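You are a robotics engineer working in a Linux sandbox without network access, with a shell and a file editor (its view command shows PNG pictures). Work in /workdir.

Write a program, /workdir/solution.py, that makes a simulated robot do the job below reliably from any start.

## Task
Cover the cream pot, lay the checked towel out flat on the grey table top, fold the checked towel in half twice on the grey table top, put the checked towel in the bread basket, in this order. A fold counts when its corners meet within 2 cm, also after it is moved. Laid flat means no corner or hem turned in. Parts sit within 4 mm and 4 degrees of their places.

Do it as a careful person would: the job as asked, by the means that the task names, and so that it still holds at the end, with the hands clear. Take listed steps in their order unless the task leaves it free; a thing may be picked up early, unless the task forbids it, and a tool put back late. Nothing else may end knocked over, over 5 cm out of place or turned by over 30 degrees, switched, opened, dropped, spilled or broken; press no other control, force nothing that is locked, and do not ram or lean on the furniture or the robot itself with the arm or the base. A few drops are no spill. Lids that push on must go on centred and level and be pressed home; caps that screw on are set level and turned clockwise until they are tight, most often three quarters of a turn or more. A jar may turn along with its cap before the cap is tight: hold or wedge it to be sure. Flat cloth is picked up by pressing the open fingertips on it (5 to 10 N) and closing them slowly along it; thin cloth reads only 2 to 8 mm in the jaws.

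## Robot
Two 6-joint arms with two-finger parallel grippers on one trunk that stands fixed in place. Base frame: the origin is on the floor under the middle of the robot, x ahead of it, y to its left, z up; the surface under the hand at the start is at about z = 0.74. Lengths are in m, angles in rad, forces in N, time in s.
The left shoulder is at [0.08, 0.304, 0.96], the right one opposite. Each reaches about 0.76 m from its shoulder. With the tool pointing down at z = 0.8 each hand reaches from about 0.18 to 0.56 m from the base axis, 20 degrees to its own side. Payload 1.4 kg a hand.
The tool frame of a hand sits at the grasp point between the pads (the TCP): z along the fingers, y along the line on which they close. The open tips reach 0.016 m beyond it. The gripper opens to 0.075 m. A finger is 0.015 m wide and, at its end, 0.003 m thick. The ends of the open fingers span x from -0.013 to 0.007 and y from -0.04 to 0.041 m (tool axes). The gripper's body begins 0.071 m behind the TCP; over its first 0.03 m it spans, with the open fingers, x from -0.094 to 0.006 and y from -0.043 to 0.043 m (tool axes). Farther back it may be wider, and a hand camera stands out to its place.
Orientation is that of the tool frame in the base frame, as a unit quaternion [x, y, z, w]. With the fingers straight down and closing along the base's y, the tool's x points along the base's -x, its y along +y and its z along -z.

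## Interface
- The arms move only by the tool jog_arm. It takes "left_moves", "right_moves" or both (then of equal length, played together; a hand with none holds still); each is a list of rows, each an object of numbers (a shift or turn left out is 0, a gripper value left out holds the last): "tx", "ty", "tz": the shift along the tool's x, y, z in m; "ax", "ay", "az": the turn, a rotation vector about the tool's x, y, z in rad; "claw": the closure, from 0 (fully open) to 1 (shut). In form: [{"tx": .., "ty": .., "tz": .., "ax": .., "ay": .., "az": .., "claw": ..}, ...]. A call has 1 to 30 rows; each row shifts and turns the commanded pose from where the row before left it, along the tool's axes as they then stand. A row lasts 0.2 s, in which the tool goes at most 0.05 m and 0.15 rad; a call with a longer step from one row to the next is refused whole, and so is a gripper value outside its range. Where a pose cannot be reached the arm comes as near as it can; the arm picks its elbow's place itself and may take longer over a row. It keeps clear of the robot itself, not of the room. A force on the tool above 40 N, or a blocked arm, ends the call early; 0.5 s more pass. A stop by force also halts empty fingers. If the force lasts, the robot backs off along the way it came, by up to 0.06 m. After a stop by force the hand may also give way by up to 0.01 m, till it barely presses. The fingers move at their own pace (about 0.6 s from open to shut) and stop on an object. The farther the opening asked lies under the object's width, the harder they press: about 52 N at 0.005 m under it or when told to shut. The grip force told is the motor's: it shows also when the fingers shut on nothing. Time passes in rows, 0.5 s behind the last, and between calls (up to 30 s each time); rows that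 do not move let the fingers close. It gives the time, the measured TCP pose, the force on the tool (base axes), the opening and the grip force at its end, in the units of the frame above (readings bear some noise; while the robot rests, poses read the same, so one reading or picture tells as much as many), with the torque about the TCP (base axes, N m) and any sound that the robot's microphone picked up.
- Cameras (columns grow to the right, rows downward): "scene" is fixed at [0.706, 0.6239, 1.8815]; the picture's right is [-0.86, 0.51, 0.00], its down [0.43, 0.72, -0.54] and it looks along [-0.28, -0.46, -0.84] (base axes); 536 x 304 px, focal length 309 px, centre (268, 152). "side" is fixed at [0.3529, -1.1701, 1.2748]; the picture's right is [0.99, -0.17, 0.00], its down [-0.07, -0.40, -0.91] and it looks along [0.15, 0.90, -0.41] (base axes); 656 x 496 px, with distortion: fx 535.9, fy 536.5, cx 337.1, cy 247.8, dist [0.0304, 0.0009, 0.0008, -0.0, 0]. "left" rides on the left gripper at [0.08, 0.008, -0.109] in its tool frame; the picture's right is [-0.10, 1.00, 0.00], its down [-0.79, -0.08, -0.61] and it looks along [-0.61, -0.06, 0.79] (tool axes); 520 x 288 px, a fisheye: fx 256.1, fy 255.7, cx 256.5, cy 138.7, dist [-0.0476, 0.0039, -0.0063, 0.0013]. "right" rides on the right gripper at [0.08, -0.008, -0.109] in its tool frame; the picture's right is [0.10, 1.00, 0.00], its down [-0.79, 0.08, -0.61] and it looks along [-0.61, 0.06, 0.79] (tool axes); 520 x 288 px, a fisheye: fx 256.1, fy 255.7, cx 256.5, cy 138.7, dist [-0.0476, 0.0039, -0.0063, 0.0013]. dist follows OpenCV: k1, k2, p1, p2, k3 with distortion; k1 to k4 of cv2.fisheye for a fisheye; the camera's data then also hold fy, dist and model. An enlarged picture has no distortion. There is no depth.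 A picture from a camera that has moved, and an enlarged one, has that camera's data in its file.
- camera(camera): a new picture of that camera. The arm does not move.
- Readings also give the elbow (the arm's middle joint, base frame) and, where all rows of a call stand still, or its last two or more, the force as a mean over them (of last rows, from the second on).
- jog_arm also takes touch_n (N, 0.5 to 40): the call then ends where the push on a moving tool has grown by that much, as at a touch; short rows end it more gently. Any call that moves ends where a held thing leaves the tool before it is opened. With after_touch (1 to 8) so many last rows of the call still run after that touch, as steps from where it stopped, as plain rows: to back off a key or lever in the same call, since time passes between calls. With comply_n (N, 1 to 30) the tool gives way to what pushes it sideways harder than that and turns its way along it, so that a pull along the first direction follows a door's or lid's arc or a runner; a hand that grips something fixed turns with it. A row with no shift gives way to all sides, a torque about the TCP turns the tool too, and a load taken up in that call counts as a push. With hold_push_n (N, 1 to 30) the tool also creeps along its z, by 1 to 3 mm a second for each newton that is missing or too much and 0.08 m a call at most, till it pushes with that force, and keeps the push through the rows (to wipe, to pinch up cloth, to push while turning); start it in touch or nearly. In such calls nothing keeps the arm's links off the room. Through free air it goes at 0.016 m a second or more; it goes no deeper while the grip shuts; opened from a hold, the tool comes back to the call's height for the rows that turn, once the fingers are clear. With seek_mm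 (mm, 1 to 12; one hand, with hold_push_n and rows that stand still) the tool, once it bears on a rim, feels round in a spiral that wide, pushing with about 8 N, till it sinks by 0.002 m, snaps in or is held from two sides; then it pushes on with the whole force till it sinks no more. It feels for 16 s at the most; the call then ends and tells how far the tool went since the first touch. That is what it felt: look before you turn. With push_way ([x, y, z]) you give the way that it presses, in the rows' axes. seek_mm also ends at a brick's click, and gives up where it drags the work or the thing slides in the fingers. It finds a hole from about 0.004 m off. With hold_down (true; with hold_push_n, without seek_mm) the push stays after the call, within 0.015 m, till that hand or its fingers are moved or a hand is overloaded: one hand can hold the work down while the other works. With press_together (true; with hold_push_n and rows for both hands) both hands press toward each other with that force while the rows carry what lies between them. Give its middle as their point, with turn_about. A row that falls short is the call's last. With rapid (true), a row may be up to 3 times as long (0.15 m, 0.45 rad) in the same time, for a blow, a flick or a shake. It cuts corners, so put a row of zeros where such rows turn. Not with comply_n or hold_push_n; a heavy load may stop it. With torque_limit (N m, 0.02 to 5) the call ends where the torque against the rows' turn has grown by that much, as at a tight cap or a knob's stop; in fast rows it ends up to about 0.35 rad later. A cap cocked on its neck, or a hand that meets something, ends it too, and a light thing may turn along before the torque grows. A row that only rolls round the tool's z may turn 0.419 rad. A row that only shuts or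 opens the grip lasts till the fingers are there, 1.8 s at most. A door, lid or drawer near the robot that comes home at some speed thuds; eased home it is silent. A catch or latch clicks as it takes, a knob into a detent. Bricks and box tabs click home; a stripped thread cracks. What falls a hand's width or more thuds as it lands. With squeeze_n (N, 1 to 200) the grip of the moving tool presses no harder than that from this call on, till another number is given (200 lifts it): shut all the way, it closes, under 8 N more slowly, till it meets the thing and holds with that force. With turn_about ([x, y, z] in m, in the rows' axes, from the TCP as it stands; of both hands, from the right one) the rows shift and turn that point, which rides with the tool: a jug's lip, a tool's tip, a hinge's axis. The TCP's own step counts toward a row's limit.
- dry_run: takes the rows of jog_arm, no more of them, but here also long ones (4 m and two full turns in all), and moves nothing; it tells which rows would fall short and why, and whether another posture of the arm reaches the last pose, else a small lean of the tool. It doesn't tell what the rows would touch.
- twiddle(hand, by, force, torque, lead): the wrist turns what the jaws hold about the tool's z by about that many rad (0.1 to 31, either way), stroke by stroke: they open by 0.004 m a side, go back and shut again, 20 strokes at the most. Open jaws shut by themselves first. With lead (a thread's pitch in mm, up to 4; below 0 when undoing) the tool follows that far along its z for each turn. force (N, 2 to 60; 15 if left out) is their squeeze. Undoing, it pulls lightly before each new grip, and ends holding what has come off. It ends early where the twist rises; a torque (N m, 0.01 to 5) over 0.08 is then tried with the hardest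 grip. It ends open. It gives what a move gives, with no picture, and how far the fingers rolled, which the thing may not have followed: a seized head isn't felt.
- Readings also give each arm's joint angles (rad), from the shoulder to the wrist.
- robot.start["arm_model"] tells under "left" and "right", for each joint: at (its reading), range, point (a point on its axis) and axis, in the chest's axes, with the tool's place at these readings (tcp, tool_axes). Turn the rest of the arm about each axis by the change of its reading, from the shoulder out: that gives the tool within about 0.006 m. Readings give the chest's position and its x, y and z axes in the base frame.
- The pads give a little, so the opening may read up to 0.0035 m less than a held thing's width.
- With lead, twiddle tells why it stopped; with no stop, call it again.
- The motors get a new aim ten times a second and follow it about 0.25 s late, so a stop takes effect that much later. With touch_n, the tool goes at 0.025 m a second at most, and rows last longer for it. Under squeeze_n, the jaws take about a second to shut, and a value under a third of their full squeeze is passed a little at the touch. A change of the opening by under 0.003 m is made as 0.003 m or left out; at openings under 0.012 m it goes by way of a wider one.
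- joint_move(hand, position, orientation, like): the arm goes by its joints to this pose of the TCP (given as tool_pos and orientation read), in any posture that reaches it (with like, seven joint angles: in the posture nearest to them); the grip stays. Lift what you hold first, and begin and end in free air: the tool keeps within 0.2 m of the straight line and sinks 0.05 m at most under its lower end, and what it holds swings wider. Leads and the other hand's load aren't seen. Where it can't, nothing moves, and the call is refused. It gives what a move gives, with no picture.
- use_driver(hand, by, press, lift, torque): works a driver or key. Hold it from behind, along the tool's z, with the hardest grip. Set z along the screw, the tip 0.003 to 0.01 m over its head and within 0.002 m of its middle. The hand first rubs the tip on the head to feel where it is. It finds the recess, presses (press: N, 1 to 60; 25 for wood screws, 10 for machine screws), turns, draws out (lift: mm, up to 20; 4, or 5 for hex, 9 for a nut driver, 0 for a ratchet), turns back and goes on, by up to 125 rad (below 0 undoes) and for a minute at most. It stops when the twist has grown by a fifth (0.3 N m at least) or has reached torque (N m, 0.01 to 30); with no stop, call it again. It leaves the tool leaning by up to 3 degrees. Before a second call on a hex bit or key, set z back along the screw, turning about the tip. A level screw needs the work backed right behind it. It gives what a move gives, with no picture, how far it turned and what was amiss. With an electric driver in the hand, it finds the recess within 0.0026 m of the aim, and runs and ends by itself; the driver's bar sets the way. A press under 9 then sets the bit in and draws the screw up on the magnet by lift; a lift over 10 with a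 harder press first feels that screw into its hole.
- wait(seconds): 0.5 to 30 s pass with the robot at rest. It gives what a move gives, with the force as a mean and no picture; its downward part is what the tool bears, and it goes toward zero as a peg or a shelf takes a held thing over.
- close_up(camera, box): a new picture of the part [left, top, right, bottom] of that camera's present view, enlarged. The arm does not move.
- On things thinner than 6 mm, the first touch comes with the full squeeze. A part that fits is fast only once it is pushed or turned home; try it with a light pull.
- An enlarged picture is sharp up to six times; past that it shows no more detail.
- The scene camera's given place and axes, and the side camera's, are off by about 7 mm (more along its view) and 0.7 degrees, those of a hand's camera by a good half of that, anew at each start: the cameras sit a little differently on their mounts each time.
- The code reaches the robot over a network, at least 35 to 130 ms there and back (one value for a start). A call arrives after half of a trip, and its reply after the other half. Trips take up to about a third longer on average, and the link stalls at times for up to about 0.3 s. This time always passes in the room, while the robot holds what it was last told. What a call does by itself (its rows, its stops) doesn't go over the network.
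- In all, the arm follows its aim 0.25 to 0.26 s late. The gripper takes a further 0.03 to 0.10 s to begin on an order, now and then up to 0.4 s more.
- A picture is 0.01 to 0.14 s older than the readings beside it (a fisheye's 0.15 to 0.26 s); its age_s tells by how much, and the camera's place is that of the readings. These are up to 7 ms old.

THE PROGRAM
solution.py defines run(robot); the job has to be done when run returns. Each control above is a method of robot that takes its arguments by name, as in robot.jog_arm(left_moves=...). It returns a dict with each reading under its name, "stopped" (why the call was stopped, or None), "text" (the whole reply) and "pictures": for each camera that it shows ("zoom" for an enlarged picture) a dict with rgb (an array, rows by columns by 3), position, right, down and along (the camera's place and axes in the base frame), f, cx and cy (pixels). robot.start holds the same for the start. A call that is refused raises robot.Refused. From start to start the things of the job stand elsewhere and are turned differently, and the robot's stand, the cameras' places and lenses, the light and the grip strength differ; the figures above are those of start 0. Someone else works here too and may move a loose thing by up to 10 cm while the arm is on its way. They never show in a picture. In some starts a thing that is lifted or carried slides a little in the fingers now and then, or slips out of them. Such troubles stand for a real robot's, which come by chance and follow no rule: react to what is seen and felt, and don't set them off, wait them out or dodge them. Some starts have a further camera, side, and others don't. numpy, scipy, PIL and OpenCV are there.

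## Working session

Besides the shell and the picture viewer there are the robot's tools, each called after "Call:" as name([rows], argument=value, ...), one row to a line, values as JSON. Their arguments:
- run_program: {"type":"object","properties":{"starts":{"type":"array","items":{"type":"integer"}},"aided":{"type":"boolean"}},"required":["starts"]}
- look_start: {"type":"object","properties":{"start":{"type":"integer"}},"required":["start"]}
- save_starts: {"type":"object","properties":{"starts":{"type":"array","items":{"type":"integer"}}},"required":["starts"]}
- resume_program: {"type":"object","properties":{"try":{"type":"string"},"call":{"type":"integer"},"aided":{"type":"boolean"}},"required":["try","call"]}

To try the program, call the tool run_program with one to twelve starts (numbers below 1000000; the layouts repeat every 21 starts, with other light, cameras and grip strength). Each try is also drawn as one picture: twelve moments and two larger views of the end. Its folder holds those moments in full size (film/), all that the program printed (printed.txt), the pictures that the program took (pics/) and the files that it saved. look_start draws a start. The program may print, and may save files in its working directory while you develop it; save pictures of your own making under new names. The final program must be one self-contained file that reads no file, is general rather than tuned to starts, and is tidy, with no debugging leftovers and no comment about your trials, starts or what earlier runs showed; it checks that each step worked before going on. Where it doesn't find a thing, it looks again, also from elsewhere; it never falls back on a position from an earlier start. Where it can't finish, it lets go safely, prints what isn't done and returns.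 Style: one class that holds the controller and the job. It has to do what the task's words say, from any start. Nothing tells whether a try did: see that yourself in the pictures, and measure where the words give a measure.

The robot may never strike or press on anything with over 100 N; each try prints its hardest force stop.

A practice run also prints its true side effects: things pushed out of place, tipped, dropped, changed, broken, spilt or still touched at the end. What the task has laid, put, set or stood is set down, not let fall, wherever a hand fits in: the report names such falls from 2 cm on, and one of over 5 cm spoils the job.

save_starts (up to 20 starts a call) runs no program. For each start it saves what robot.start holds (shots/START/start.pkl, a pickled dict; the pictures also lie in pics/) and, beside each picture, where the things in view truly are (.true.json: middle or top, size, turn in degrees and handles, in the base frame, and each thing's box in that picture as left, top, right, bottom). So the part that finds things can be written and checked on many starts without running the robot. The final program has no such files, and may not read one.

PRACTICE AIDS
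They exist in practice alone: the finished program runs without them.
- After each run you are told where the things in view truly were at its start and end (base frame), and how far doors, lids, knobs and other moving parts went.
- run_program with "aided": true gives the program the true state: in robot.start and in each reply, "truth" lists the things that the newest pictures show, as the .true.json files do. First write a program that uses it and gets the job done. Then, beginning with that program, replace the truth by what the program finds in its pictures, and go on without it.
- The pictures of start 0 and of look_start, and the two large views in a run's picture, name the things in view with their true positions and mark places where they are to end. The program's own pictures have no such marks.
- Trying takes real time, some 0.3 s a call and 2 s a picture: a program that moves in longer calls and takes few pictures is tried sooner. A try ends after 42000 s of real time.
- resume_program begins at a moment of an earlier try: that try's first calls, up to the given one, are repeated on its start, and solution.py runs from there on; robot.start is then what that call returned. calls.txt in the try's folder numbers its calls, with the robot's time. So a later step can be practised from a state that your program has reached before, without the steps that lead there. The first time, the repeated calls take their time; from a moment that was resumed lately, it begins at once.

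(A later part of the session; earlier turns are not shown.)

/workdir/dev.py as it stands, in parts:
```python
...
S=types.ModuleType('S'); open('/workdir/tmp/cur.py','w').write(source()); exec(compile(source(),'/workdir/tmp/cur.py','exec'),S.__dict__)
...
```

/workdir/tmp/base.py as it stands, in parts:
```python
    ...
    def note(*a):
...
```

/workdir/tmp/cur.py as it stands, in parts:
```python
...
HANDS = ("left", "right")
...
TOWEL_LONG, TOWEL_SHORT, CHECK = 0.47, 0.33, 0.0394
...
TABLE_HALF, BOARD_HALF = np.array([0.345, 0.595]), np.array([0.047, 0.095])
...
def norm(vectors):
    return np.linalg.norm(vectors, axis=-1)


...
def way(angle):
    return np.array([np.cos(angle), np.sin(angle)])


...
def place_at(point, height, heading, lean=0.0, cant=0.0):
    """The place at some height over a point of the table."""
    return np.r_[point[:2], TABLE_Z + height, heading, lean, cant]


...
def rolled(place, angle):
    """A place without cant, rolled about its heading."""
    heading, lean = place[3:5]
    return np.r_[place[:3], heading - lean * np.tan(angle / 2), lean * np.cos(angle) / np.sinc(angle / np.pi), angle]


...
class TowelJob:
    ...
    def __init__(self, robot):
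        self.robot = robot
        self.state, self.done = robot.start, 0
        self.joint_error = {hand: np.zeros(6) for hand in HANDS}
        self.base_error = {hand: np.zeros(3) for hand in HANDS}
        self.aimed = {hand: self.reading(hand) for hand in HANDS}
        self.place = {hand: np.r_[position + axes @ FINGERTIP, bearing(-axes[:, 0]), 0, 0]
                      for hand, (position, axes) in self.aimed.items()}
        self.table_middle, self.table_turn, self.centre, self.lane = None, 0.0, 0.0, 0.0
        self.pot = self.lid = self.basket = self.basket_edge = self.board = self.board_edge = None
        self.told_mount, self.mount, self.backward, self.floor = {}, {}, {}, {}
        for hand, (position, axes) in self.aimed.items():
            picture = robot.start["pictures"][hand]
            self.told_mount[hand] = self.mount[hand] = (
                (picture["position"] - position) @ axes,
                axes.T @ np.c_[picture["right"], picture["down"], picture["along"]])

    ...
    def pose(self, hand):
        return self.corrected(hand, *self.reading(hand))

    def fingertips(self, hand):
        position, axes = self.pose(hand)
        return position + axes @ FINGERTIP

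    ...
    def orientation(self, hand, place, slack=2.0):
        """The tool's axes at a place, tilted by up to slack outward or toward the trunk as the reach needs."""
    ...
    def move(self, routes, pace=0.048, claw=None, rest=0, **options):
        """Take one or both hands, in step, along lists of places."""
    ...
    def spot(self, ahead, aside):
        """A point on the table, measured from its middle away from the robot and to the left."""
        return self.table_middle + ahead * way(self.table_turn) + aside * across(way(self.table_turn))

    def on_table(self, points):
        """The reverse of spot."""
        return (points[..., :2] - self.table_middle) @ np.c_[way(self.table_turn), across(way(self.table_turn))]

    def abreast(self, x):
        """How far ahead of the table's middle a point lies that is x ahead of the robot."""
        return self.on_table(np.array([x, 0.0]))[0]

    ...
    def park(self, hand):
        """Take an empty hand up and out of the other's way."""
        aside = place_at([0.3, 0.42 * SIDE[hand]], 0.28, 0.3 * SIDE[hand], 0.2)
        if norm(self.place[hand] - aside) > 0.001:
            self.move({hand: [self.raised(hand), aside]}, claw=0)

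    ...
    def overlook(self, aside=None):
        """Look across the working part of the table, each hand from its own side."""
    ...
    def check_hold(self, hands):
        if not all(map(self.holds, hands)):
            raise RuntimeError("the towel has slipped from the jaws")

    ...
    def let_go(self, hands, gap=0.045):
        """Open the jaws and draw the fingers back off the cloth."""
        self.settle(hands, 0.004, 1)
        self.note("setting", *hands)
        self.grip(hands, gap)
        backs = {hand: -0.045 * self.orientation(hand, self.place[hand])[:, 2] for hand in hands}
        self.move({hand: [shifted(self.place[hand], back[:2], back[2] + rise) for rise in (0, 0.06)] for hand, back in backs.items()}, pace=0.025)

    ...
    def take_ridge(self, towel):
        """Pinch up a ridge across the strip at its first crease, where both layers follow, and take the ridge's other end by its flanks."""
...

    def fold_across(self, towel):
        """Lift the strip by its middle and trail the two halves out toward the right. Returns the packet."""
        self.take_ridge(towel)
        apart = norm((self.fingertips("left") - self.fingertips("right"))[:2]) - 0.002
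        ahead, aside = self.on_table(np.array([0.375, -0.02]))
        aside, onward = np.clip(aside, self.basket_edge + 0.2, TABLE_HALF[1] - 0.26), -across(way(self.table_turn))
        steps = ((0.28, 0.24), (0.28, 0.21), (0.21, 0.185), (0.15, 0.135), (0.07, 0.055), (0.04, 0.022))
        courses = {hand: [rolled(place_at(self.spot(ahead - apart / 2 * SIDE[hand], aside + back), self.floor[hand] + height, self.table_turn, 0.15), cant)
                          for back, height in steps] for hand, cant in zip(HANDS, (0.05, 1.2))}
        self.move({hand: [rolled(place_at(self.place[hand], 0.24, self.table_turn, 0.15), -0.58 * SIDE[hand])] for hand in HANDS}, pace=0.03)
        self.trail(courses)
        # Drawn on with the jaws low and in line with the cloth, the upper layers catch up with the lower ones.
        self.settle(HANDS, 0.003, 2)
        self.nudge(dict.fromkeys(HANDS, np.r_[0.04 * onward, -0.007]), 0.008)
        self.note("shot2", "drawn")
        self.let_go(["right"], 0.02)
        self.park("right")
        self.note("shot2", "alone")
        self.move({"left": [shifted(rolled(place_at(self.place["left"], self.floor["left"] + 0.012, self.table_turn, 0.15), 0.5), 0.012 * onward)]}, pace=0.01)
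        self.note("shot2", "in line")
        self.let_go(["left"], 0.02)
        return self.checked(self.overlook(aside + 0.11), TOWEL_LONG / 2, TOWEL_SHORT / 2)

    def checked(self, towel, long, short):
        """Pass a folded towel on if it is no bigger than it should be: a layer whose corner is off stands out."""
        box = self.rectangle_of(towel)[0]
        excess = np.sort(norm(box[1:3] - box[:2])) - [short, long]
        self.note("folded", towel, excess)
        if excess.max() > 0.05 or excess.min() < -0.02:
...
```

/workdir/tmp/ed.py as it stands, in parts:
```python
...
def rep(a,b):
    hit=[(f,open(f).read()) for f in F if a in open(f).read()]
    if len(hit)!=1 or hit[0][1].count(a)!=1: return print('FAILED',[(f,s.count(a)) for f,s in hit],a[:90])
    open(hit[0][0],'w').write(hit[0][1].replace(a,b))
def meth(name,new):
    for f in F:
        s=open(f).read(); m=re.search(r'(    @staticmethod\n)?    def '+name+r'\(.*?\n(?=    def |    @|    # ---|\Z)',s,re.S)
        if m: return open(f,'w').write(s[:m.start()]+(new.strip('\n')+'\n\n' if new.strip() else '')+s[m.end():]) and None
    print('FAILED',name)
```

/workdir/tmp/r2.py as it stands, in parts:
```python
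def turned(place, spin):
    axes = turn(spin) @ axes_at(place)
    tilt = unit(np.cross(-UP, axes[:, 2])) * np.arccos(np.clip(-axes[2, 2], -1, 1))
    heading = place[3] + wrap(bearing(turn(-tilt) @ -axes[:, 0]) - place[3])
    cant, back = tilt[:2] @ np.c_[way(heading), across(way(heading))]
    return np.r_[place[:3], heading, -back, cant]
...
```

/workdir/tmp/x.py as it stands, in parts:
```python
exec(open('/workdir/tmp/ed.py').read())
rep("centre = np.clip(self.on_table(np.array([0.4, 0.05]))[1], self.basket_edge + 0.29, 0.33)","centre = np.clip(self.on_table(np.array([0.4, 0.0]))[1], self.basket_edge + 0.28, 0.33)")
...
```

```bash
cd /workdir; cat src/30_sight.py src/devtail.py tmp/base.py tmp/e8.py tmp/g4.py build.sh v.sh
```

```text
    # ------------------------------------------------------------------ seeing the towel

    def hidden(self, view, for_cloth=False):
        """The pixels of a hand's view that show its own gripper or, when looking for cloth, the pot."""
        height, width = view["rgb"].shape[:2]
        if view["camera"] not in HANDS:
            return np.zeros((height, width), np.uint8)
        position, axes = view["tool"]
        lines = sight_lines(view, np.stack(np.meshgrid(np.arange(width), np.arange(height)), -1)) @ view["axes"].T @ axes
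        lens = (view["position"] - position) @ axes
        hits = lens + lines * (FINGERTIP[2] - lens[2]) / np.maximum(lines[..., 2:], 0.01)
        back, aside = 0.01 - hits[..., 0], abs(hits[..., 1]) - view["opening"] / 2
        mask = ((back > 0) & (aside > -0.004 - 0.1 * back) & (aside < 0.009 + 1.25 * back) | (back > 0.09)).astype(np.uint8)
        if for_cloth and (self.pot[:3] - view["position"]) @ view["axes"][:, 2] > 0.06:
            mask |= silhouette(view, round_body(((0.046, -0.06), (0.046, 0.01), (0.02, 0.04)), self.pot))
        return mask

    def from_above(self, views):
        """A map of the table's log colours, less those of its bare top, and where they were seen."""
        points = at_height(GRID, TABLE_Z)
        inside = (abs(self.on_table(GRID)) < TABLE_HALF + 0.03).all(-1)
        colours, nearest = np.zeros(points.shape, np.float32), np.full(inside.shape, 0.8)
        for view in views:
            pixels = project(view, points).astype(np.float32)
            logs = np.log(cv2.GaussianBlur(view["rgb"].astype(np.float32), (0, 0), 1.2) + 6)
            logs = cv2.remap(logs, pixels, None, cv2.INTER_LINEAR, borderMode=cv2.BORDER_REPLICATE)
            seen = inside & (cv2.remap(1 - self.hidden(view, True), pixels, None, cv2.INTER_NEAREST) > 0)
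            seen &= logs.max(-1) > np.median(logs[seen]) - 0.9
            blue = logs[..., 2] - logs[..., 0]
            change = cv2.blur(abs(blue - cv2.blur(blue, (15, 15))), (9, 9))
            bare = seen & (change <= np.percentile(change[seen], 15))
            distance = norm(points - view["position"])
            better = seen & (distance < nearest)
            colours[better], nearest[better] = logs[better] - np.median(logs[bare], axis=0), distance[better]
        return colours, nearest < 0.8

    def towel_in(self, views):
        """The towel's outline on the map, with its area, its corners and the lie of its checks."""
        colours, seen = self.from_above(views)
        tint, blue = colours @ [0.75, -2, 1.25], colours @ [-1, 0, 1]
        stripes = cv2.morphologyEx(((tint > 0.05) & (blue > 0.02)).astype(np.uint8), cv2.MORPH_OPEN, disc(0.002))
        white = (blue < -0.04) & (blue > -0.3) & (colours[..., 0] > -0.1) & (cv2.dilate(stripes, disc(0.016)) > 0)
        top = (abs(self.on_table(GRID)) < TABLE_HALF - 0.003).all(-1)
        mask = (cv2.morphologyEx(stripes * top, cv2.MORPH_CLOSE, disc(0.014)) | white) * top
        mask = cv2.morphologyEx(cv2.morphologyEx(mask, cv2.MORPH_CLOSE, disc(0.004)), cv2.MORPH_OPEN, disc(0.002))
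        labels = ndimage.label(ndimage.binary_fill_holes(mask))[0]
        votes = np.bincount(labels[(blue > 0.3) & (labels > 0)], minlength=1)
        if votes.max() < 40:
            raise RuntimeError("the towel is not in view")
        mask = labels == votes.argmax()
        along, both, aside = (ndimage.gaussian_filter(np.clip(tint, -0.1, 0.3), 2.5, order) for order in ((2, 0), (1, 1), (0, 2)))
        bend = (along - aside + 2j * both) * mask
        weave = ndimage.gaussian_filter(bend**2, 6) / (ndimage.gaussian_filter(abs(bend)**2, 6) + 1e-7)
        towel = SimpleNamespace(mask=mask, seen=seen, colours=colours, blue=blue, weave=weave, points=GRID[mask],
                                area=mask.sum() * CELL**2 / (TOWEL_LONG * TOWEL_SHORT))
        towel.corners = self.corners_of(towel)
        return towel

    def corners_of(self, towel):
        """The points of an outline, each with its tip, the way into the cloth and how like a hemmed corner it is."""
        window = disc(0.03).astype(np.float32)
        share = cv2.filter2D((towel.mask | ~towel.seen).astype(np.float32), -1, window / window.sum())
        share = np.where(towel.mask & ~ndimage.binary_erosion(towel.mask), share, 1)
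        corners = []
        for index in np.argwhere((share < 0.39) & (share == ndimage.minimum_filter(share, 21))):
            tip = GRID[tuple(index)]
            inward = unit(towel.points[norm(towel.points - tip) < 0.04].mean(0) - tip)
            weave = on_map(towel.weave, tip + np.outer([0.025, 0.04, 0.055], inward)).mean()
            likeness = -(weave * np.exp(-4j * bearing(inward))).real - 10 * max(abs(share[tuple(index)] - 0.26) - 0.02, 0)
            free = self.off_basket(tip) > 0.025 and (abs(self.on_table(tip + 0.02 * inward)) < TABLE_HALF).all()
            if free and all(norm(corner.tip - tip) > 0.02 for corner in corners):
                corners.append(SimpleNamespace(tip=tip, inward=inward, likeness=likeness))
        return corners

    def overlook(self, aside=None):
        """Look across the working part of the table, each hand from its own side."""
        aside, views = self.centre if aside is None else aside, []
        limits = self.on_table(np.array([[0.4, -0.46], [0.4, 0.48]]))[:, 1]
        for lean in (-0.05, 0.33):
            self.move({hand: [self.raised(hand), self.station(hand, -0.19, np.clip(aside + 0.22 * SIDE[hand], *limits), 0.3, -1.4 * SIDE[hand], lean)]
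                       for hand in HANDS}, claw=0, rest=2)
            views += [self.look(hand, WIDE_BOX) for hand in HANDS]
        return self.towel_in(views)

    def view_down(self, hand, point, distance=0.2):
        """A hand's wide picture of the table round a point."""
        self.regard(hand, at_height(point, TABLE_Z), distance)
        return self.look(hand, WIDE_BOX)

    def find_towel(self):
        """Look for the towel on the working part of the table and, failing that, in the basket and farther out."""
        with contextlib.suppress(RuntimeError):
            return self.overlook()
        views = []
        for hand, point in (("right", self.basket), ("right", self.spot(0, 0)), ("left", self.spot(0.05, 0.35))):
            self.park(OTHER[hand])
            views.append(self.view_down(hand, point, 0.25))
        return self.towel_in(views)

    @staticmethod
    def outermost(towel, points, direction):
        """The one of some points of the towel that lies farthest in a direction, taken as a corner."""
        tip = points[(points @ direction).argmax()]
        return SimpleNamespace(tip=tip, inward=unit(towel.points[norm(towel.points - tip) < 0.04].mean(0) - tip), likeness=0)

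    def same_corner(self, towel, corner):
        """A corner as a new look at the towel shows it."""
        found = [seen for seen in towel.corners if norm(seen.tip - corner.tip) < 0.05]
        if found:
            return min(found, key=lambda seen: norm(seen.tip - corner.tip))
        near = towel.points[norm(towel.points - corner.tip) < 0.08]
        if len(near) < 200:
            raise RuntimeError("the corner is not where it was")
        return self.outermost(towel, near, -corner.inward)

    @staticmethod
    def rectangle_of(towel):
        """The corners of the rectangle round the towel, and how far the cloth stays off each."""
        box = cv2.boxPoints(cv2.minAreaRect(towel.points.astype(np.float32))).astype(float)
        return box, np.array([norm(towel.points - corner).min() for corner in box])


# ======== development harness
import pickle, sys, time, traceback
np.set_printoptions(precision=3, suppress=True, linewidth=200)
class Logged:
    def __init__(s, robot):
        s._r = robot; s.start = robot.start; s.Refused = robot.Refused; s.log = [('start', {}, robot.start)]; s.th = {}; s.t0 = time.time(); s.t = 0
        s.note(robot.start)
    def note(s, r):
        for t in r.get('truth', []): s.th[t['name']] = t
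        s.t = r.get('time_s', s.t)
    def __getattr__(s, n):
        def f(**k):
            try: r = getattr(s._r, n)(**k)
            except s.Refused as e:
                s.say('REFUSED', n, list(k), str(e)[:200])
                if 'push_way' not in k: raise RuntimeError('refused')
                k.pop('push_way')
                try: r = getattr(s._r, n)(**k)
                except s.Refused: k.pop('hold_push_n'); r = getattr(s._r, n)(**k)
            s.log.append((n, k, r)); s.note(r)
            odd = [q + ': ' + str(v)[:150] for q, v in r.items() if 'reach' in q or q == 'stopped' and v or 'sound' in q or 'heard' in q]
            if odd: s.say('!!', *odd)
            return r
        return f
    def say(s, *a): print('[%d %.0fs %.0fr]' % (len(s.log) - 1, s.t, time.time() - s.t0), *a, flush=True)
    def towel(s, tag=''):
        t = s.th.get('checked towel')
        if t: s.say(tag, 'towel', np.array(t['own_corners']).tolist(), t['lies_open'], t['top_z']); return np.array(t['own_corners'])
def dev_zoom(J, cam, P, rad):
    if cam not in J.robot.start.get('pictures', {}): v = J.look(cam)
    else: v = J.view_of(cam, J.robot.start['pictures'][cam])
    H, W = v['rgb'].shape[:2]; u = project(v, P); d = rad * v['f'] / norm(np.array(P) - v['position']); u = np.clip(u, 5, [W - 5, H - 5])
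    return J.look(cam, [int(max(0, u[0] - d)), int(max(0, u[1] - d)), int(min(W, u[0] + d)), int(min(H, u[1] + d))])
def packed(log):
    pack = lambda p: {**p, 'rgb': cv2.imencode('.jpg', p['rgb'][..., ::-1], [cv2.IMWRITE_JPEG_QUALITY, 96, cv2.IMWRITE_JPEG_SAMPLING_FACTOR, cv2.IMWRITE_JPEG_SAMPLING_FACTOR_444])[1].tobytes()}
    return [(n, k, {**r, 'pictures': {c: pack(p) for c, p in r.get('pictures', {}).items()}}) for n, k, r in log]
def run(robot):
    out = sys.stdout; sys.stdout = open('out.txt', 'w'); R = Logged(robot)
    try: experiment(R)
    except Exception: traceback.print_exc(file=sys.stdout); print(traceback.format_exc()[-80:], file=out)
    finally: R.say('end'); sys.stdout.close(); sys.stdout = out; pickle.dump(packed(R.log), open('log.pkl', 'wb'))
LAYOUTS={0: [0.564, 0.436, 0.345, -0.363], 1: [0.595, 0.196, 0.45, -0.518], 2: [0.734, 0.29, 0.483, -0.496], 3: [0.275, 0.726, 0.716, 0.027], 4: [0.647, 0.035, 0.401, -0.687], 5: [0.607, 0.198, 0.441, -0.519], 6: [0.656, 0.304, 0.441, -0.395], 7: [0.681, 0.192, 0.45, -0.525], 8: [0.641, 0.042, 0.395, -0.688], 9: [0.695, 0.303, 0.41, -0.423], 10: [0.6, 0.283, 0.445, -0.453], 11: [0.622, 0.21, 0.439, -0.56], 12: [0.605, 0.341, 0.373, -0.436], 13: [0.579, 0.261, 0.391, -0.447], 14: [0.693, 0.396, 0.41, -0.324], 15: [0.497, 0.336, 0.304, -0.402], 16: [0.645, 0.432, 0.44, -0.322], 17: [0.695, 0.179, 0.441, -0.586], 18: [0.593, 0.278, 0.345, -0.514], 19: [0.643, 0.276, 0.379, -0.512], 20: [0.655, 0.297, 0.413, -0.448]}
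def layout(R):
    k=np.array(R.th['sour cream lid']['centre'][:2]+R.th['basket']['top'][:2]); return min(LAYOUTS,key=lambda s:norm(k-LAYOUTS[s]))
def setup(R):
    J=TowelJob(R)
    def note(*a):
        R.say(*a); th=R.th
        if a[0]=='table' and 'grey table top' in th: T=th['grey table top']; R.say('  ERR',(a[1]-np.r_[T['top'][:2],np.radians(T['yaw']+90)])*[1000,1000,57.3])
        if a[0]=='basket' and 'basket' in th: T=th['basket']; R.say('  ERR',(a[1]-np.r_[T['top'][:2],np.radians(T['yaw']+90)])*[1000,1000,57.3])
        if a[0] in('inspected','lid held') and 'sour cream lid' in th: R.say('  TRUE',th['sour cream pot']['centre'],th['sour cream lid']['centre'],th['sour cream lid']['tilt'])
        if a[0] in('hanging','laid','TROUBLE','shot','shot2'):
            P=at_height(J.spot(-0.17,J.centre),0.8)
            if a[0]=='shot2':
                H=[J.fingertips(h) for h in HANDS if J.holds(h)]; P=np.mean(H,0) if H else np.mean(fresh(J,R),0); P[2]=(P[2]+.74)/2
            dev_zoom(J,'side' if a[0] in('shot2','hanging') and 'side' in R.start['pictures'] and not(a[0]=='shot2' and P[1]<-.3 and P[1]*R.start['pictures']['side']['position'][1]>0) else 'scene',P,0.4 if a[0]!='shot2' else 0.25); R.towel()
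        if a[0]=='setting':
            for h in a[1:]: R.say(h,J.fingertips(h))
    J.note=note
    return J
def gaps(R,tag,pairs):
    C=R.towel(); R.say('GAP',tag,[((C[a]-C[b])*1000).round().tolist() for a,b in pairs])
def fresh(J,R):
    if not any(t['name']=='checked towel' for t in R.log[-1][2].get('truth',[])): J.look('scene')
    return np.array(R.th['checked towel']['own_corners'])
KEYS='joint_error base_error mount table_middle table_turn pot lid basket basket_edge board board_edge centre lane'.split()
def keep(J): pickle.dump({k:getattr(J,k) for k in KEYS},open('job.pkl','wb'))
def restore(R):
    now=R.wait(seconds=0.5); R.camera(camera='scene'); t0=R.start['time_s']
    s=min(STATES,key=lambda s:min(abs(t-t0)+1000*norm(np.array(p)-now['left_tool_pos']) for t,p in STATES[s][2])); st,d,_=STATES[s]
    R.start={**st,'pictures':{c:{**p,'rgb':np.zeros(p['rgb'],np.uint8)} for c,p in st['pictures'].items()}}
    J=setup(R); J.floor={'left':-.002,'right':V.get('floor',0.)}; J.__dict__.update(d); J.state=now
    if J.board is None: J.board=np.r_[J.spot(J.board_edge+.047,.355),J.table_turn]; J.lane=max(-.17,J.abreast(.35))
    keep(J); pickle.dump(R.start,open('start.pkl','wb'))
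    for h in HANDS: J.take_stock(h)
    R.say('restored',s); return J,s
class Late(Exception): pass
def pairs(C): return [((C[a]-C[b])*1000).round().astype(int).tolist() for a,b in ((0,3),(1,2),(0,1),(2,3))]
def experiment(R):
    J=setup(R); n=layout(R); J.inset2={0:.04,15:.02,18:.055,4:.02,8:.04,2:.055,1:.02,6:.04,9:.055,12:.02,13:.04,14:.055}.get(n,.04); R.say('layout',n,J.inset2); base=J.note
    def note(*a):
        if a[0]=='folded':
            towel=a[1]; C=fresh(J,R); R.say('FOLDED',round(towel.area,3),(a[2]*1000).round(1),'GAP',pairs(C))
            if J.off_basket(towel.points.mean(0))>0:
                m,ahead,aside=J.frame_of(towel)
                if towel.area>.4:
                    for h in HANDS: J.park(OTHER[h]); J.view_down(h,m+SIDE[h]*.75*aside,.14)
                else: J.park('right'); J.view_down('left',m,.17)
            dev_zoom(J,'scene',at_height(towel.points.mean(0),.75),.27 if towel.area>.4 else .17)
            return
        if a[0]=='ridge':
            for h in a[1:]: J.look(h)
            R.say('RIDGE',[round(J.opening(h),4) for h in a[1:]],[J.fingertips(h) for h in a[1:]]); R.towel(); return
        if a[0]=='shot2' and a[1]!='hangs': return
        if a[0]=='hanging': return
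        base(*a)
        if a[0]=='flat?':
            C=fresh(J,R); R.say('  TRUE sides',(norm(C-np.roll(C,1,0))*1000).round(),'z',((C[:,2]-.74)*1000).round(),'x',(J.on_table(C)[:,0]*1000).round())
        if a[0]=='COVERED': keep(J)
        if a[0]=='ROUND' and R.t>LIMIT: raise Late()
    J.note=note
    try:
        J.work(); R.say('DONE'); J.survey=lambda:None; J.cover_pot=lambda:None
        while R.t<LIMIT-200: J.work(); R.say('DONE')
    except Late: pass
LIMIT=560
def pairs(C): return [mm(C[a]-C[b]) for a,b in ((0,3),(1,2),(0,1),(2,3))]
def watch(J,R):
    base=J.note
    def note(*a):
        if a[0]=='folded':
            towel=a[1]; C=fresh(J,R); R.say('FOLDED',round(towel.area,3),(a[2]*1000).round(1),'GAP',pairs(C),'OUT',mm(R.th['checked towel']['corners']))
            dev_zoom(J,'scene',at_height(towel.points.mean(0),.75),.27 if towel.area>.4 else .17); return
        if a[0]=='ridge':
            for h in a[1:]: J.look(h)
            R.say('RIDGE',[round(J.opening(h),4) for h in a[1:]],[J.fingertips(h) for h in a[1:]]); R.towel(); return
        if a[0]=='shot2':
            R.say(*a); H=[J.fingertips(h) for h in HANDS if J.holds(h)]
            if H:
                P=np.mean(H,0); P[2]=(P[2]+.74)/2
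                for cam in ('side','scene'):
                    if cam in R.start['pictures']: dev_zoom(J,cam,P,.2)
            R.say('  gaps',pairs(fresh(J,R)),[J.fingertips(h) for h in HANDS if J.holds(h)]); return
        base(*a)
    J.note=note
def experiment(R):
    J,s=restore(R); watch(J,R)
    t=J.overlook(J.on_table(np.array([.4,0]))[1])
    if t.area>.7: t=J.fold_lengthwise(t)
    if t.area>.4: t=J.fold_across(t)
    if V.get('stop'): return
    J.put_in_basket(t)
#!/bin/bash
cd /workdir; cat src/[0-9]*.py src/devtail.py "$@" > solution.py; python3 -m py_compile solution.py; date
#!/bin/bash
cd /workdir; echo "V=$2" > tmp/v.py; ./build.sh tmp/st.py tmp/base.py tmp/pp.py tmp/v.py $1
```

```bash
cd /workdir; cp -r src src_058; cp src_056/50_fold.py src/50_fold.py; diff -rq src src_056; cat tmp/k7.py; cat tmp/ed.py; cat dev.py; cat runs/059*/out.txt | cut -c1-220; cat > tmp/t1.py <<'E'
from dev import *
import numpy as np
exec(open('tmp/r2.py').read().split('def rel')[0], S.__dict__)
for pl in (S.rolled(np.r_[0,0,0,0,.2,0],-.45), S.rolled(np.r_[0,0,0,0,.14,0],.7)):
    print(pl[3:].round(3), S.turned(pl,np.array([0,-.42,0]))[3:].round(3))
E
OMP_NUM_THREADS=1 python3 -c "exec(open('tmp/t1.py').read())"
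```

```text
import sys,traceback,time; sys.path.insert(0,'.'); sys.path.insert(0,'tmp')
from k4 import *
from k9 import parts
from scipy.spatial.distance import cdist
body=np.vstack([v[::2] for v in parts(.04).values()])
for s in map(int,sys.argv[1:]) if sys.argv[1:] else [k for k in range(21) if k!=3]:
    J=fake(s); bad=[]; info=[]
    def rect(m,u,a,b):
        d=S.GRID-m; k=(abs(d@u)<a)&(abs(d@S.across(u))<b); return N(seen=k|True,blue=0,area=1,mask=k,points=S.GRID[k],weave=k*1j,corners=[],colours=np.zeros(3))
    def t(name,seen,f):
        J.towel_in=lambda v:seen; J.place={h:S.place_at([0.3,.3*S.SIDE[h]],.28,0) for h in S.HANDS}; J.aimed={h:J.command(h,J.place[h]) for h in S.HANDS}
        try: return f()
        except (RuntimeError,ValueError) as e:
            fr=[q.name for q in traceback.extract_tb(e.__traceback__)][2:]; bad.append(f'{name}/{"/".join(q for q in fr if q not in("move","<listcomp>","command"))}: {str(e)}')
    J.same_corner=lambda t,c:c
    J.reach_of=lambda t,p,d:((t.points-p)[abs((t.points-p)@S.across(d))<.02]@d).max(); J.level=lambda h:0; J.phase_of=lambda *a:np.exp(1.33j); J.mapped=lambda *a:(0,True); J.miss=lambda *a:0.; J.opening=lambda h:.003; J.blueness=lambda v:0; J.checked=lambda t,*a:t; J.find_basket=lambda v:True
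    J.last=None; fo=J.follow; J.gap=9; J.marks={}
    def note(*a):
        if a[0] in('setting','pinched'): J.marks.setdefault(a[0],[]).append({h:(J.place[h].copy(),J.tilt_needed(h,J.place[h])) for h in (a[1:] if a[0]=='setting' else a[1])})
    J.note=note
    def follow(paths,claw=None,**k):
        for i in range(len(next(iter(paths.values())))):
            P=[(lambda p:p[0]+body@p[1].T)(paths[h][i] if h in paths else J.aimed[h]) for h in S.HANDS]; J.gap=min(J.gap,cdist(*P).min())
        fo(paths,claw,**k)
    J.follow=follow; u=S.way(J.table_turn)
    flat=rect(J.spot(-.173,J.centre),u,.165,.236); t('f1',flat,lambda:J.fold_lengthwise(flat))
    e=J.marks['setting'][0]; m=(e['left'][0]+e['right'][0])[:2]/2+.058*u
    if os.environ.get('M'): m=np.array(eval(os.environ['M']))
    strip=rect(m,u,.086,.24); J.gap=9; J.marks={}; t('f2',strip,lambda:J.fold_across(strip)); gap=J.gap
    info+=['strip',m.round(3),'pinch',[(h[0],p[0][[0,1,3,4]].round(2).tolist()) for d in J.marks.get('pinched',[]) for h,p in d.items()],'end tilt',[round(float(p[1]),2) for d in J.marks.get('setting',[]) for p in d.values()],'gap',round(gap,3)]
    pack=rect(m+.118*S.across(u),u,.086,.122); t('basket',pack,lambda:J.put_in_basket(pack))
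    print(s,J.table_middle.round(3),*info,*[b for b in bad if 'does not lie in the b' not in b],sorted(set(map(str,J.jumps)))[:3],flush=True)
"""rep(old,new), meth(name,new): edit whichever src part holds it; failures are printed, not raised"""
import glob,re
F=sorted(glob.glob('/workdir/src/[0-9]*.py'))
def rep(a,b):
    hit=[(f,open(f).read()) for f in F if a in open(f).read()]
    if len(hit)!=1 or hit[0][1].count(a)!=1: return print('FAILED',[(f,s.count(a)) for f,s in hit],a[:90])
    open(hit[0][0],'w').write(hit[0][1].replace(a,b))
def meth(name,new):
    for f in F:
        s=open(f).read(); m=re.search(r'(    @staticmethod\n)?    def '+name+r'\(.*?\n(?=    def |    @|    # ---|\Z)',s,re.S)
        if m: return open(f,'w').write(s[:m.start()]+(new.strip('\n')+'\n\n' if new.strip() else '')+s[m.end():]) and None
    print('FAILED',name)
"""offline helpers"""
import glob,pickle,json,sys,os,types,numpy as np,cv2
from mont import mont
np.set_printoptions(precision=4,suppress=True,linewidth=200)
def source(): return ''.join(open(f).read() for f in sorted(glob.glob('/workdir/src/[0-9]*.py')))
S=types.ModuleType('S'); open('/workdir/tmp/cur.py','w').write(source()); exec(compile(source(),'/workdir/tmp/cur.py','exec'),S.__dict__)
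def log(run):
    L=pickle.load(open(f'/workdir/runs/{run}/log.pkl','rb'))
    for n,k,r in L:
        for p in r.get('pictures',{}).values():
            if isinstance(p['rgb'],bytes): p['rgb']=cv2.imdecode(np.frombuffer(p['rgb'],np.uint8),1)[...,::-1].copy()
    return L
def job(start): return S.TowelJob(types.SimpleNamespace(start=start,Refused=ValueError))
def truth(s):
    th={}
    for f in glob.glob(f'/workdir/shots/{s%21}/pics/*.true.json')+glob.glob(f'/workdir/shots/{s%21+21}/pics/*.true.json'):
        for t in json.load(open(f))['things']: th[t['name']]=t
    return th
def rect(c,size,yaw,z):
    a=np.radians(yaw); R=np.array([[np.cos(a),-np.sin(a)],[np.sin(a),np.cos(a)]])
    C=np.array([[-1,-1],[1,-1],[1,1],[-1,1],[-1,-1]])*np.array(size[:2])/2@R.T+c[:2]
    P=np.vstack([np.linspace(C[i],C[i+1],40) for i in range(4)]); return np.c_[P,np.full(len(P),z)]
def draw(v,pts=(),k=1,col=(0,0,255),r=1,im=None):
    if im is None: im=cv2.resize(v['rgb'][...,::-1],None,fx=k,fy=k,interpolation=cv2.INTER_CUBIC).copy()
    for P in pts:
        for u in S.project(v,np.reshape(P,(-1,3))):
            if abs(u).max()<1e4: cv2.circle(im,(int((u[0]+.5)*k),int((u[1]+.5)*k)),r,col,-1)
    return im
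def outlines(th):
    a=np.linspace(0,6.3,40); c=th['sour cream pot']['centre']; T=th['grey table top']; B=th['basket']; Sb=th['serving board']
    return np.c_[c[0]+.037*np.cos(a),c[1]+.037*np.sin(a),a*0+.803],rect(T['top'],T['size'],T['yaw'],.74),rect(B['top'],[.235,.305],B['yaw']+90,.785),rect(Sb['centre'],Sb['size'],Sb['yaw'],.748)
def replay(run):
    """job with calibration and all views {call: view}"""
    L=log(run); J=job(L[0][2]); V={}
    for i,(n,k,r) in enumerate(L):
        if 'left_tool_pos' in r: J.state=r
        if n in('camera','close_up'): V[i]=J.view_of(k['camera'],r['pictures'].get('zoom') or r['pictures'][k['camera']])
    f=f'/workdir/runs/{run}/cal.pkl'
    if os.path.exists(f): J.joint_error,J.base_error,J.mount=pickle.load(open(f,'rb'))
    else:
        J.calibrate([v for v in V.values() if v['camera'] in S.HANDS and v.get('model')=='fisheye'][:12 if run<'014' else 16]); pickle.dump((J.joint_error,J.base_error,J.mount),open(f,'wb'))
    for v in V.values():
        if v['camera'] in S.HANDS: J.locate(v)
    return J,V,L
def heat(x,lo,hi): return cv2.applyColorMap(np.clip((np.nan_to_num(x,nan=lo)-lo)/(hi-lo)*255,0,255).astype(np.uint8),cv2.COLORMAP_JET)
def show_towel(t,k=2,pts=(),box=None,dots=()):
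    im=np.clip(np.exp(t.colours)*140,0,255).astype(np.uint8)[...,::-1]*t.seen[...,None]
    c=t.points.mean(0); lo,hi=(np.array([c[0]-.23,c[1]-.33]),np.array([c[0]+.23,c[1]+.33])) if box is None else map(np.array,box)
    i0=np.maximum(((lo-S.GRID[0,0])/S.CELL).astype(int),0); i1=((hi-S.GRID[0,0])/S.CELL).astype(int)
    cut=lambda a:cv2.resize(a[i0[0]:i1[0],i0[1]:i1[1]],None,fx=k,fy=k,interpolation=cv2.INTER_LINEAR)
    im=cut(im.astype(np.uint8)).copy(); m=cut(t.mask.astype(np.uint8)*255)>127; im[m^S.ndimage.binary_erosion(m)]=(0,255,255)
    px=lambda p:tuple((((np.array(p[:2])-S.GRID[0,0])/S.CELL-i0+.5)*k).astype(int)[::-1].tolist())
    for c in t.corners: cv2.circle(im,px(c.tip),4,(0,0,255),1); cv2.line(im,px(c.tip),px(c.tip+c.inward*.025),(0,0,255),2)
    for p in pts: cv2.drawMarker(im,px(p),(0,255,0),cv2.MARKER_TILTED_CROSS,9,2)
    for p in dots: cv2.circle(im,px(p),4,(255,0,255),-1)
    return im[::-1,::-1].copy()
def scene_job(run):
    J,V,L=replay(run); th={}
    for n,k,r in L:
        for t in r.get('truth',[]): th.setdefault(t['name'],t)
    T=th['grey table top']; J.table_middle=np.array(T['top'][:2]); J.table_turn=np.radians(T['yaw']+90); J.note=lambda *a:None
    J.pot=np.r_[J.spot(.05,.305),.803,0,0]; J.lid=J.pot.copy(); J.board_edge=.003
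    B=th['basket']; J.basket=np.r_[B['top'][:2],np.radians(B['yaw']+90)]; J.centre=np.clip(J.on_table(np.array([.4,0]))[1],0.26,0.345)
    a=J.basket[2]-J.table_turn; J.basket_edge=J.on_table(J.basket)[1]+abs(np.sin(a))*0.15+np.cos(a)*0.1175
    return J,V,L
def corners_at(L,i):
    for n,k,r in L[i::-1]:
        for t in r.get('truth',[]):
            if t['name']=='checked towel': return np.array(t['own_corners'])
    return []
def towel_at(J,V,L,i,**k):
    """map from the hand views that end at or just before call i"""
    j=max(q for q in V if q<=i and V[q]['camera'] in S.HANDS); hv=lambda q:q in V and V[q]['camera'] in S.HANDS; vs=[V[j]]+([V[q] for q in (j-1,j-3,j-4) if hv(q)] if hv(j-1) else [])
    t=J.towel_in(vs); return t,corners_at(L,j)
def label(im,s): cv2.putText(im,s,(3,14),0,0.5,(0,255,0),1); return im
def resumed_job(run):
    """job and views of a run that saved job.pkl (resumed or not)"""
    L=log(run); f=f'/workdir/runs/{run}/start.pkl'; J=job(pickle.load(open(f,'rb')) if os.path.exists(f) else L[0][2]); J.__dict__.update(pickle.load(open(f'/workdir/runs/{run}/job.pkl','rb'))); J.note=lambda *a:None; V={}
    if J.board is None: J.board=np.r_[J.spot(J.board_edge+.047,.355),J.table_turn]; J.lane=-.17
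    for i,(n,k,r) in enumerate(L):
        if 'left_tool_pos' in r: J.state=r
        if n in('camera','close_up'): V[i]=J.view_of(k['camera'],r['pictures'].get('zoom') or r['pictures'][k['camera']])
    return J,V,L
def any_job(run): return resumed_job(run) if os.path.exists(f'/workdir/runs/{run}/job.pkl') else scene_job(run)
[2 374s 12r] restored 056_start106
[5 377s 54r] tilted [[6, 0, 0], [-5, -5, -7], [-2, 11, 0], [0, -5, 8]] max 16 mean [92, 30, -201] [3.6, 4.2]
[10 383s 97r] alone [[3, 4, 1], [1, -4, -6], [-10, 13, -1], [7, -12, 7]] max 30 mean [64, 51, -204] [3.6, 74.7]
[10 383s 97r] == {}
[12 387s 133r] hang [[3, 2, -1], [-1, -4, -5], [1, 16, 5], [-4, -14, 2]] max 30 mean [96, 41, -197] [3.3, 74.7]
[14 393s 216r] drawn [[4, 2, -1], [-5, 3, -1], [0, 2, 5], [2, -6, -4]] max 11 mean [43, 216, -12] [3.0, 74.7]
[14 393s 216r] == {'cant': 0.3}
[17 398s 275r] hang [[3, -7, -2], [8, 8, -5], [21, 15, 6], [-31, -15, 2]] max 60 mean [76, -62, -198] [3.0, 74.7]
[19 404s 350r] drawn [[13, 3, -1], [3, 4, -1], [8, 3, 5], [-24, -9, -4]] max 39 mean [27, 216, -25] [3.0, 74.7]
[19 404s 350r] == {'lean': 0.25, 'pace': 0.03}
[22 410s 410r] hang [[-2, 9, -3], [-4, 4, -7], [-2, 32, 11], [7, -47, 0]] max 80 mean [96, 41, -194] [3.0, 74.7]
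[24 414s 465r] drawn [[5, 2, 0], [-3, 4, -1], [2, 0, 5], [-5, -6, -5]] max 13 mean [51, 216, -22] [3.0, 74.7]
[24 414s 465r] end
[ 0.046  0.186 -0.45 ] [-0.052  0.621 -0.435]
[-0.051  0.116  0.7  ] [0.105 0.573 0.67 ]
```

```bash
cd /workdir
cat > tmp/t1.py <<'E'
exec(open('/workdir/tmp/ed.py').read())
meth('fold_across','''
    def fold_across(self, towel):
        """Hang the strip by its middle over the table's left edge and draw it back, which lays both halves out evenly. Returns the packet."""
        self.take_ridge(towel)
        apart, far = norm(self.fingertips("left") - self.fingertips("right")) + 0.004, self.place["left"][:2]
        ahead, heading = way(self.table_turn), self.table_turn
        # Both hands tilt the hanging cloth to the slant that it keeps when one hand holds it alone.
        self.move({"left": [place_at(far, 0.24, heading + 0.05, 0.19, -0.45), place_at(far + [-0.025, 0.05], 0.29, heading - 0.05, 0.62, -0.44)],
                   "right": [place_at(far - apart * ahead, 0.24, heading - 0.05, 0.12, 0.7),
                             place_at(far + [-0.025, 0.05] - 0.913 * apart * ahead, 0.29 - 0.408 * apart, heading + 0.1, 0.57, 0.67)]}, pace=0.03, rest=2)
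        self.check_hold(HANDS)
        self.note("shot2", "tilted")
        self.let_go(["right"], 0.03)
        self.park("right")
        lane = max(-0.215, self.abreast(0.3))
        travel = max(0.3, TABLE_HALF[1] - self.on_table(np.array([0.4, 0.08]))[1])
        slope = np.clip((-0.14 - lane) / (travel - 0.2), 0, self.steepest)
        course = [place_at(self.spot(lane + slope * max(inward, 0), TABLE_HALF[1] - inward), height,
                           heading + lying * (np.arctan(slope) - 0.45), 0.6 - 0.45 * lying, 0.6 * lying)
                  for inward, height, lying in ((-0.06, 0.27, 0), (-0.06, 0.1, 0), (0.02, 0.08, 0.3), (0.14, 0.04, 0.85), (travel, 0.022, 1))]
        self.move({"left": course[:1]}, pace=0.035, rest=3)
        self.note("shot2", "hangs")
        self.move({"left": course[1:]}, pace=0.022, rest=1)
        self.check_hold(["left"])
        self.note("shot2", "drawn")
        self.let_go(["left"], 0.025)
        return self.checked(self.overlook(TABLE_HALF[1] - travel + 0.11), TOWEL_LONG / 2, TOWEL_SHORT / 2)
''')
rep('''        backs = {hand: -0.045 * self.orientation(hand, self.place[hand])[:, 2] for hand in hands}
''','''        backs = {hand: -0.045 * self.pose(hand)[1][:, 2] for hand in hands}
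''')
rep('''        self.state, self.done = robot.start, 0
''','''        self.state, self.done = robot.start, 0
        self.steepest = 0.25
''')
E
python3 tmp/t1.py; cat tmp/k4.py | head -40
```

```text
"""kinematic walk-through of the stations with a fake robot"""
import sys,traceback; sys.path.insert(0,'.')
from dev import *
L=log('014_start2'); N=types.SimpleNamespace
def fake(s):
    J=job(L[0][2]); th=truth(s); T=th['grey table top']; B=th['basket']; J.table_middle=np.array(T['top'][:2]); J.table_turn=np.radians(T['yaw']+90)
    J.basket=np.r_[B['top'][:2],np.radians(B['yaw']+90)]; a=J.basket[2]-J.table_turn; J.basket_edge=J.on_table(J.basket)[1]+abs(np.sin(a))*0.15+np.cos(a)*0.1175; J.centre=np.clip(J.on_table(np.array([.4,0]))[1],0.29,0.345); J.board_edge=.003; J.board=np.r_[J.spot(.05,.355),J.table_turn]; J.lane=max(-.17,J.abreast(.35)); J.inset2=.04; J.pot=np.r_[J.spot(.05,.305),.803,0,0]; J.lid=J.pot.copy()
    J.jumps=[]; J.floor={}
    def follow(paths,claw=None,**k):
        for h,p in paths.items():
            for a,b in zip([J.aimed[h]]+p[:-1],p):
                j=S.norm(S.turn_between(a[1],b[1])); 
                if j>0.45 and len(p)>2: J.jumps.append((traceback.extract_stack()[-3].name,h,round(j,2),b[0].round(2).tolist()))
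            J.aimed[h]=p[-1]
        if k.get('rapid'): J.rap=[(np.diff([q[0] for q in p],axis=0)*1000).round().tolist() for p in paths.values()]
    J.follow=follow; J.settle=lambda *a,**k:None; J.holds=lambda h:True; J.note=lambda *a:None; J.look=lambda *a:None; J.fingertips=lambda h:J.place[h][:3].copy()
    return J
if __name__=='__main__':
  for s in map(int,sys.argv[1:]) if sys.argv[1:] else (0,1,2,4,6,12,13,14,15):
    J=fake(s); C=lambda x,y,a:N(tip=J.spot(x,y),inward=S.way(a),likeness=1)
    def rectangle(x0,x1,y0,y1):
        T_=J.on_table(S.GRID); m=(T_[...,0]>x0)&(T_[...,0]<x1)&(T_[...,1]>y0)&(T_[...,1]<y1)
        return N(mask=m,points=S.GRID[m],weave=m*1j,corners=[C(x1,y1,-2.36),C(x1,y0,2.36),C(x0,y1,-.78),C(x0,y0,.78)])
    c=J.centre; flat=rectangle(-.338,-.008,c-.235,c+.235); bad=[]
    def t(name,seen,f):
        J.towel_in=lambda v:seen() if callable(seen) else seen; J.place={h:S.place_at([0.3,.3*S.SIDE[h]],.28,0) for h in S.HANDS}; J.aimed={h:J.command(h,J.place[h]) for h in S.HANDS}
        try: return f()
        except (RuntimeError,ValueError) as e:
            fr=[q.name for q in traceback.extract_tb(e.__traceback__)][2:]; bad.append(f'{name}/{"/".join(q for q in fr if q not in("move","<listcomp>","command"))}: {str(e)[4:].replace(" hand cannot reach","")}')
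    heap=rectangle(-.24,-.06,.35,.53); t('look',flat,lambda:J.overlook()); t('look2',flat,lambda:J.overlook(c-.35))
    J.same_corner=lambda t,c:c
    for A in S.HANDS:
        def tail(l):
            y=J.on_table(J.place[A])[1]; return rectangle(-.19,-.15,*sorted((y,y-S.SIDE[A]*l)))
        t('heap'+A,lambda:tail(.3),lambda:(J.take_corner(S.OTHER[A],(J.draw_out(A,S.HEAP_HANG),J.set_down(A))[0])))
        J.backward={h:0 for h in S.HANDS}
        t('rope'+A,lambda:tail(.44),lambda:(J.take_corner(S.OTHER[A],J.draw_out(A,S.CORNER_HANG)),J.stretch()))
    t('heap',heap,lambda:J.take_heap('left',heap))
    near=rectangle(max(-.338,.19-J.table_middle[0]),-.008,c-.235,c+.235)
    for far in (0,1): t(f'spread{far}',near,lambda:(J.take_hem(N(corners=dict(zip(S.HANDS,near.corners[2-2*far:])))),J.stretch(),J.spread(.445,far,False)))
```

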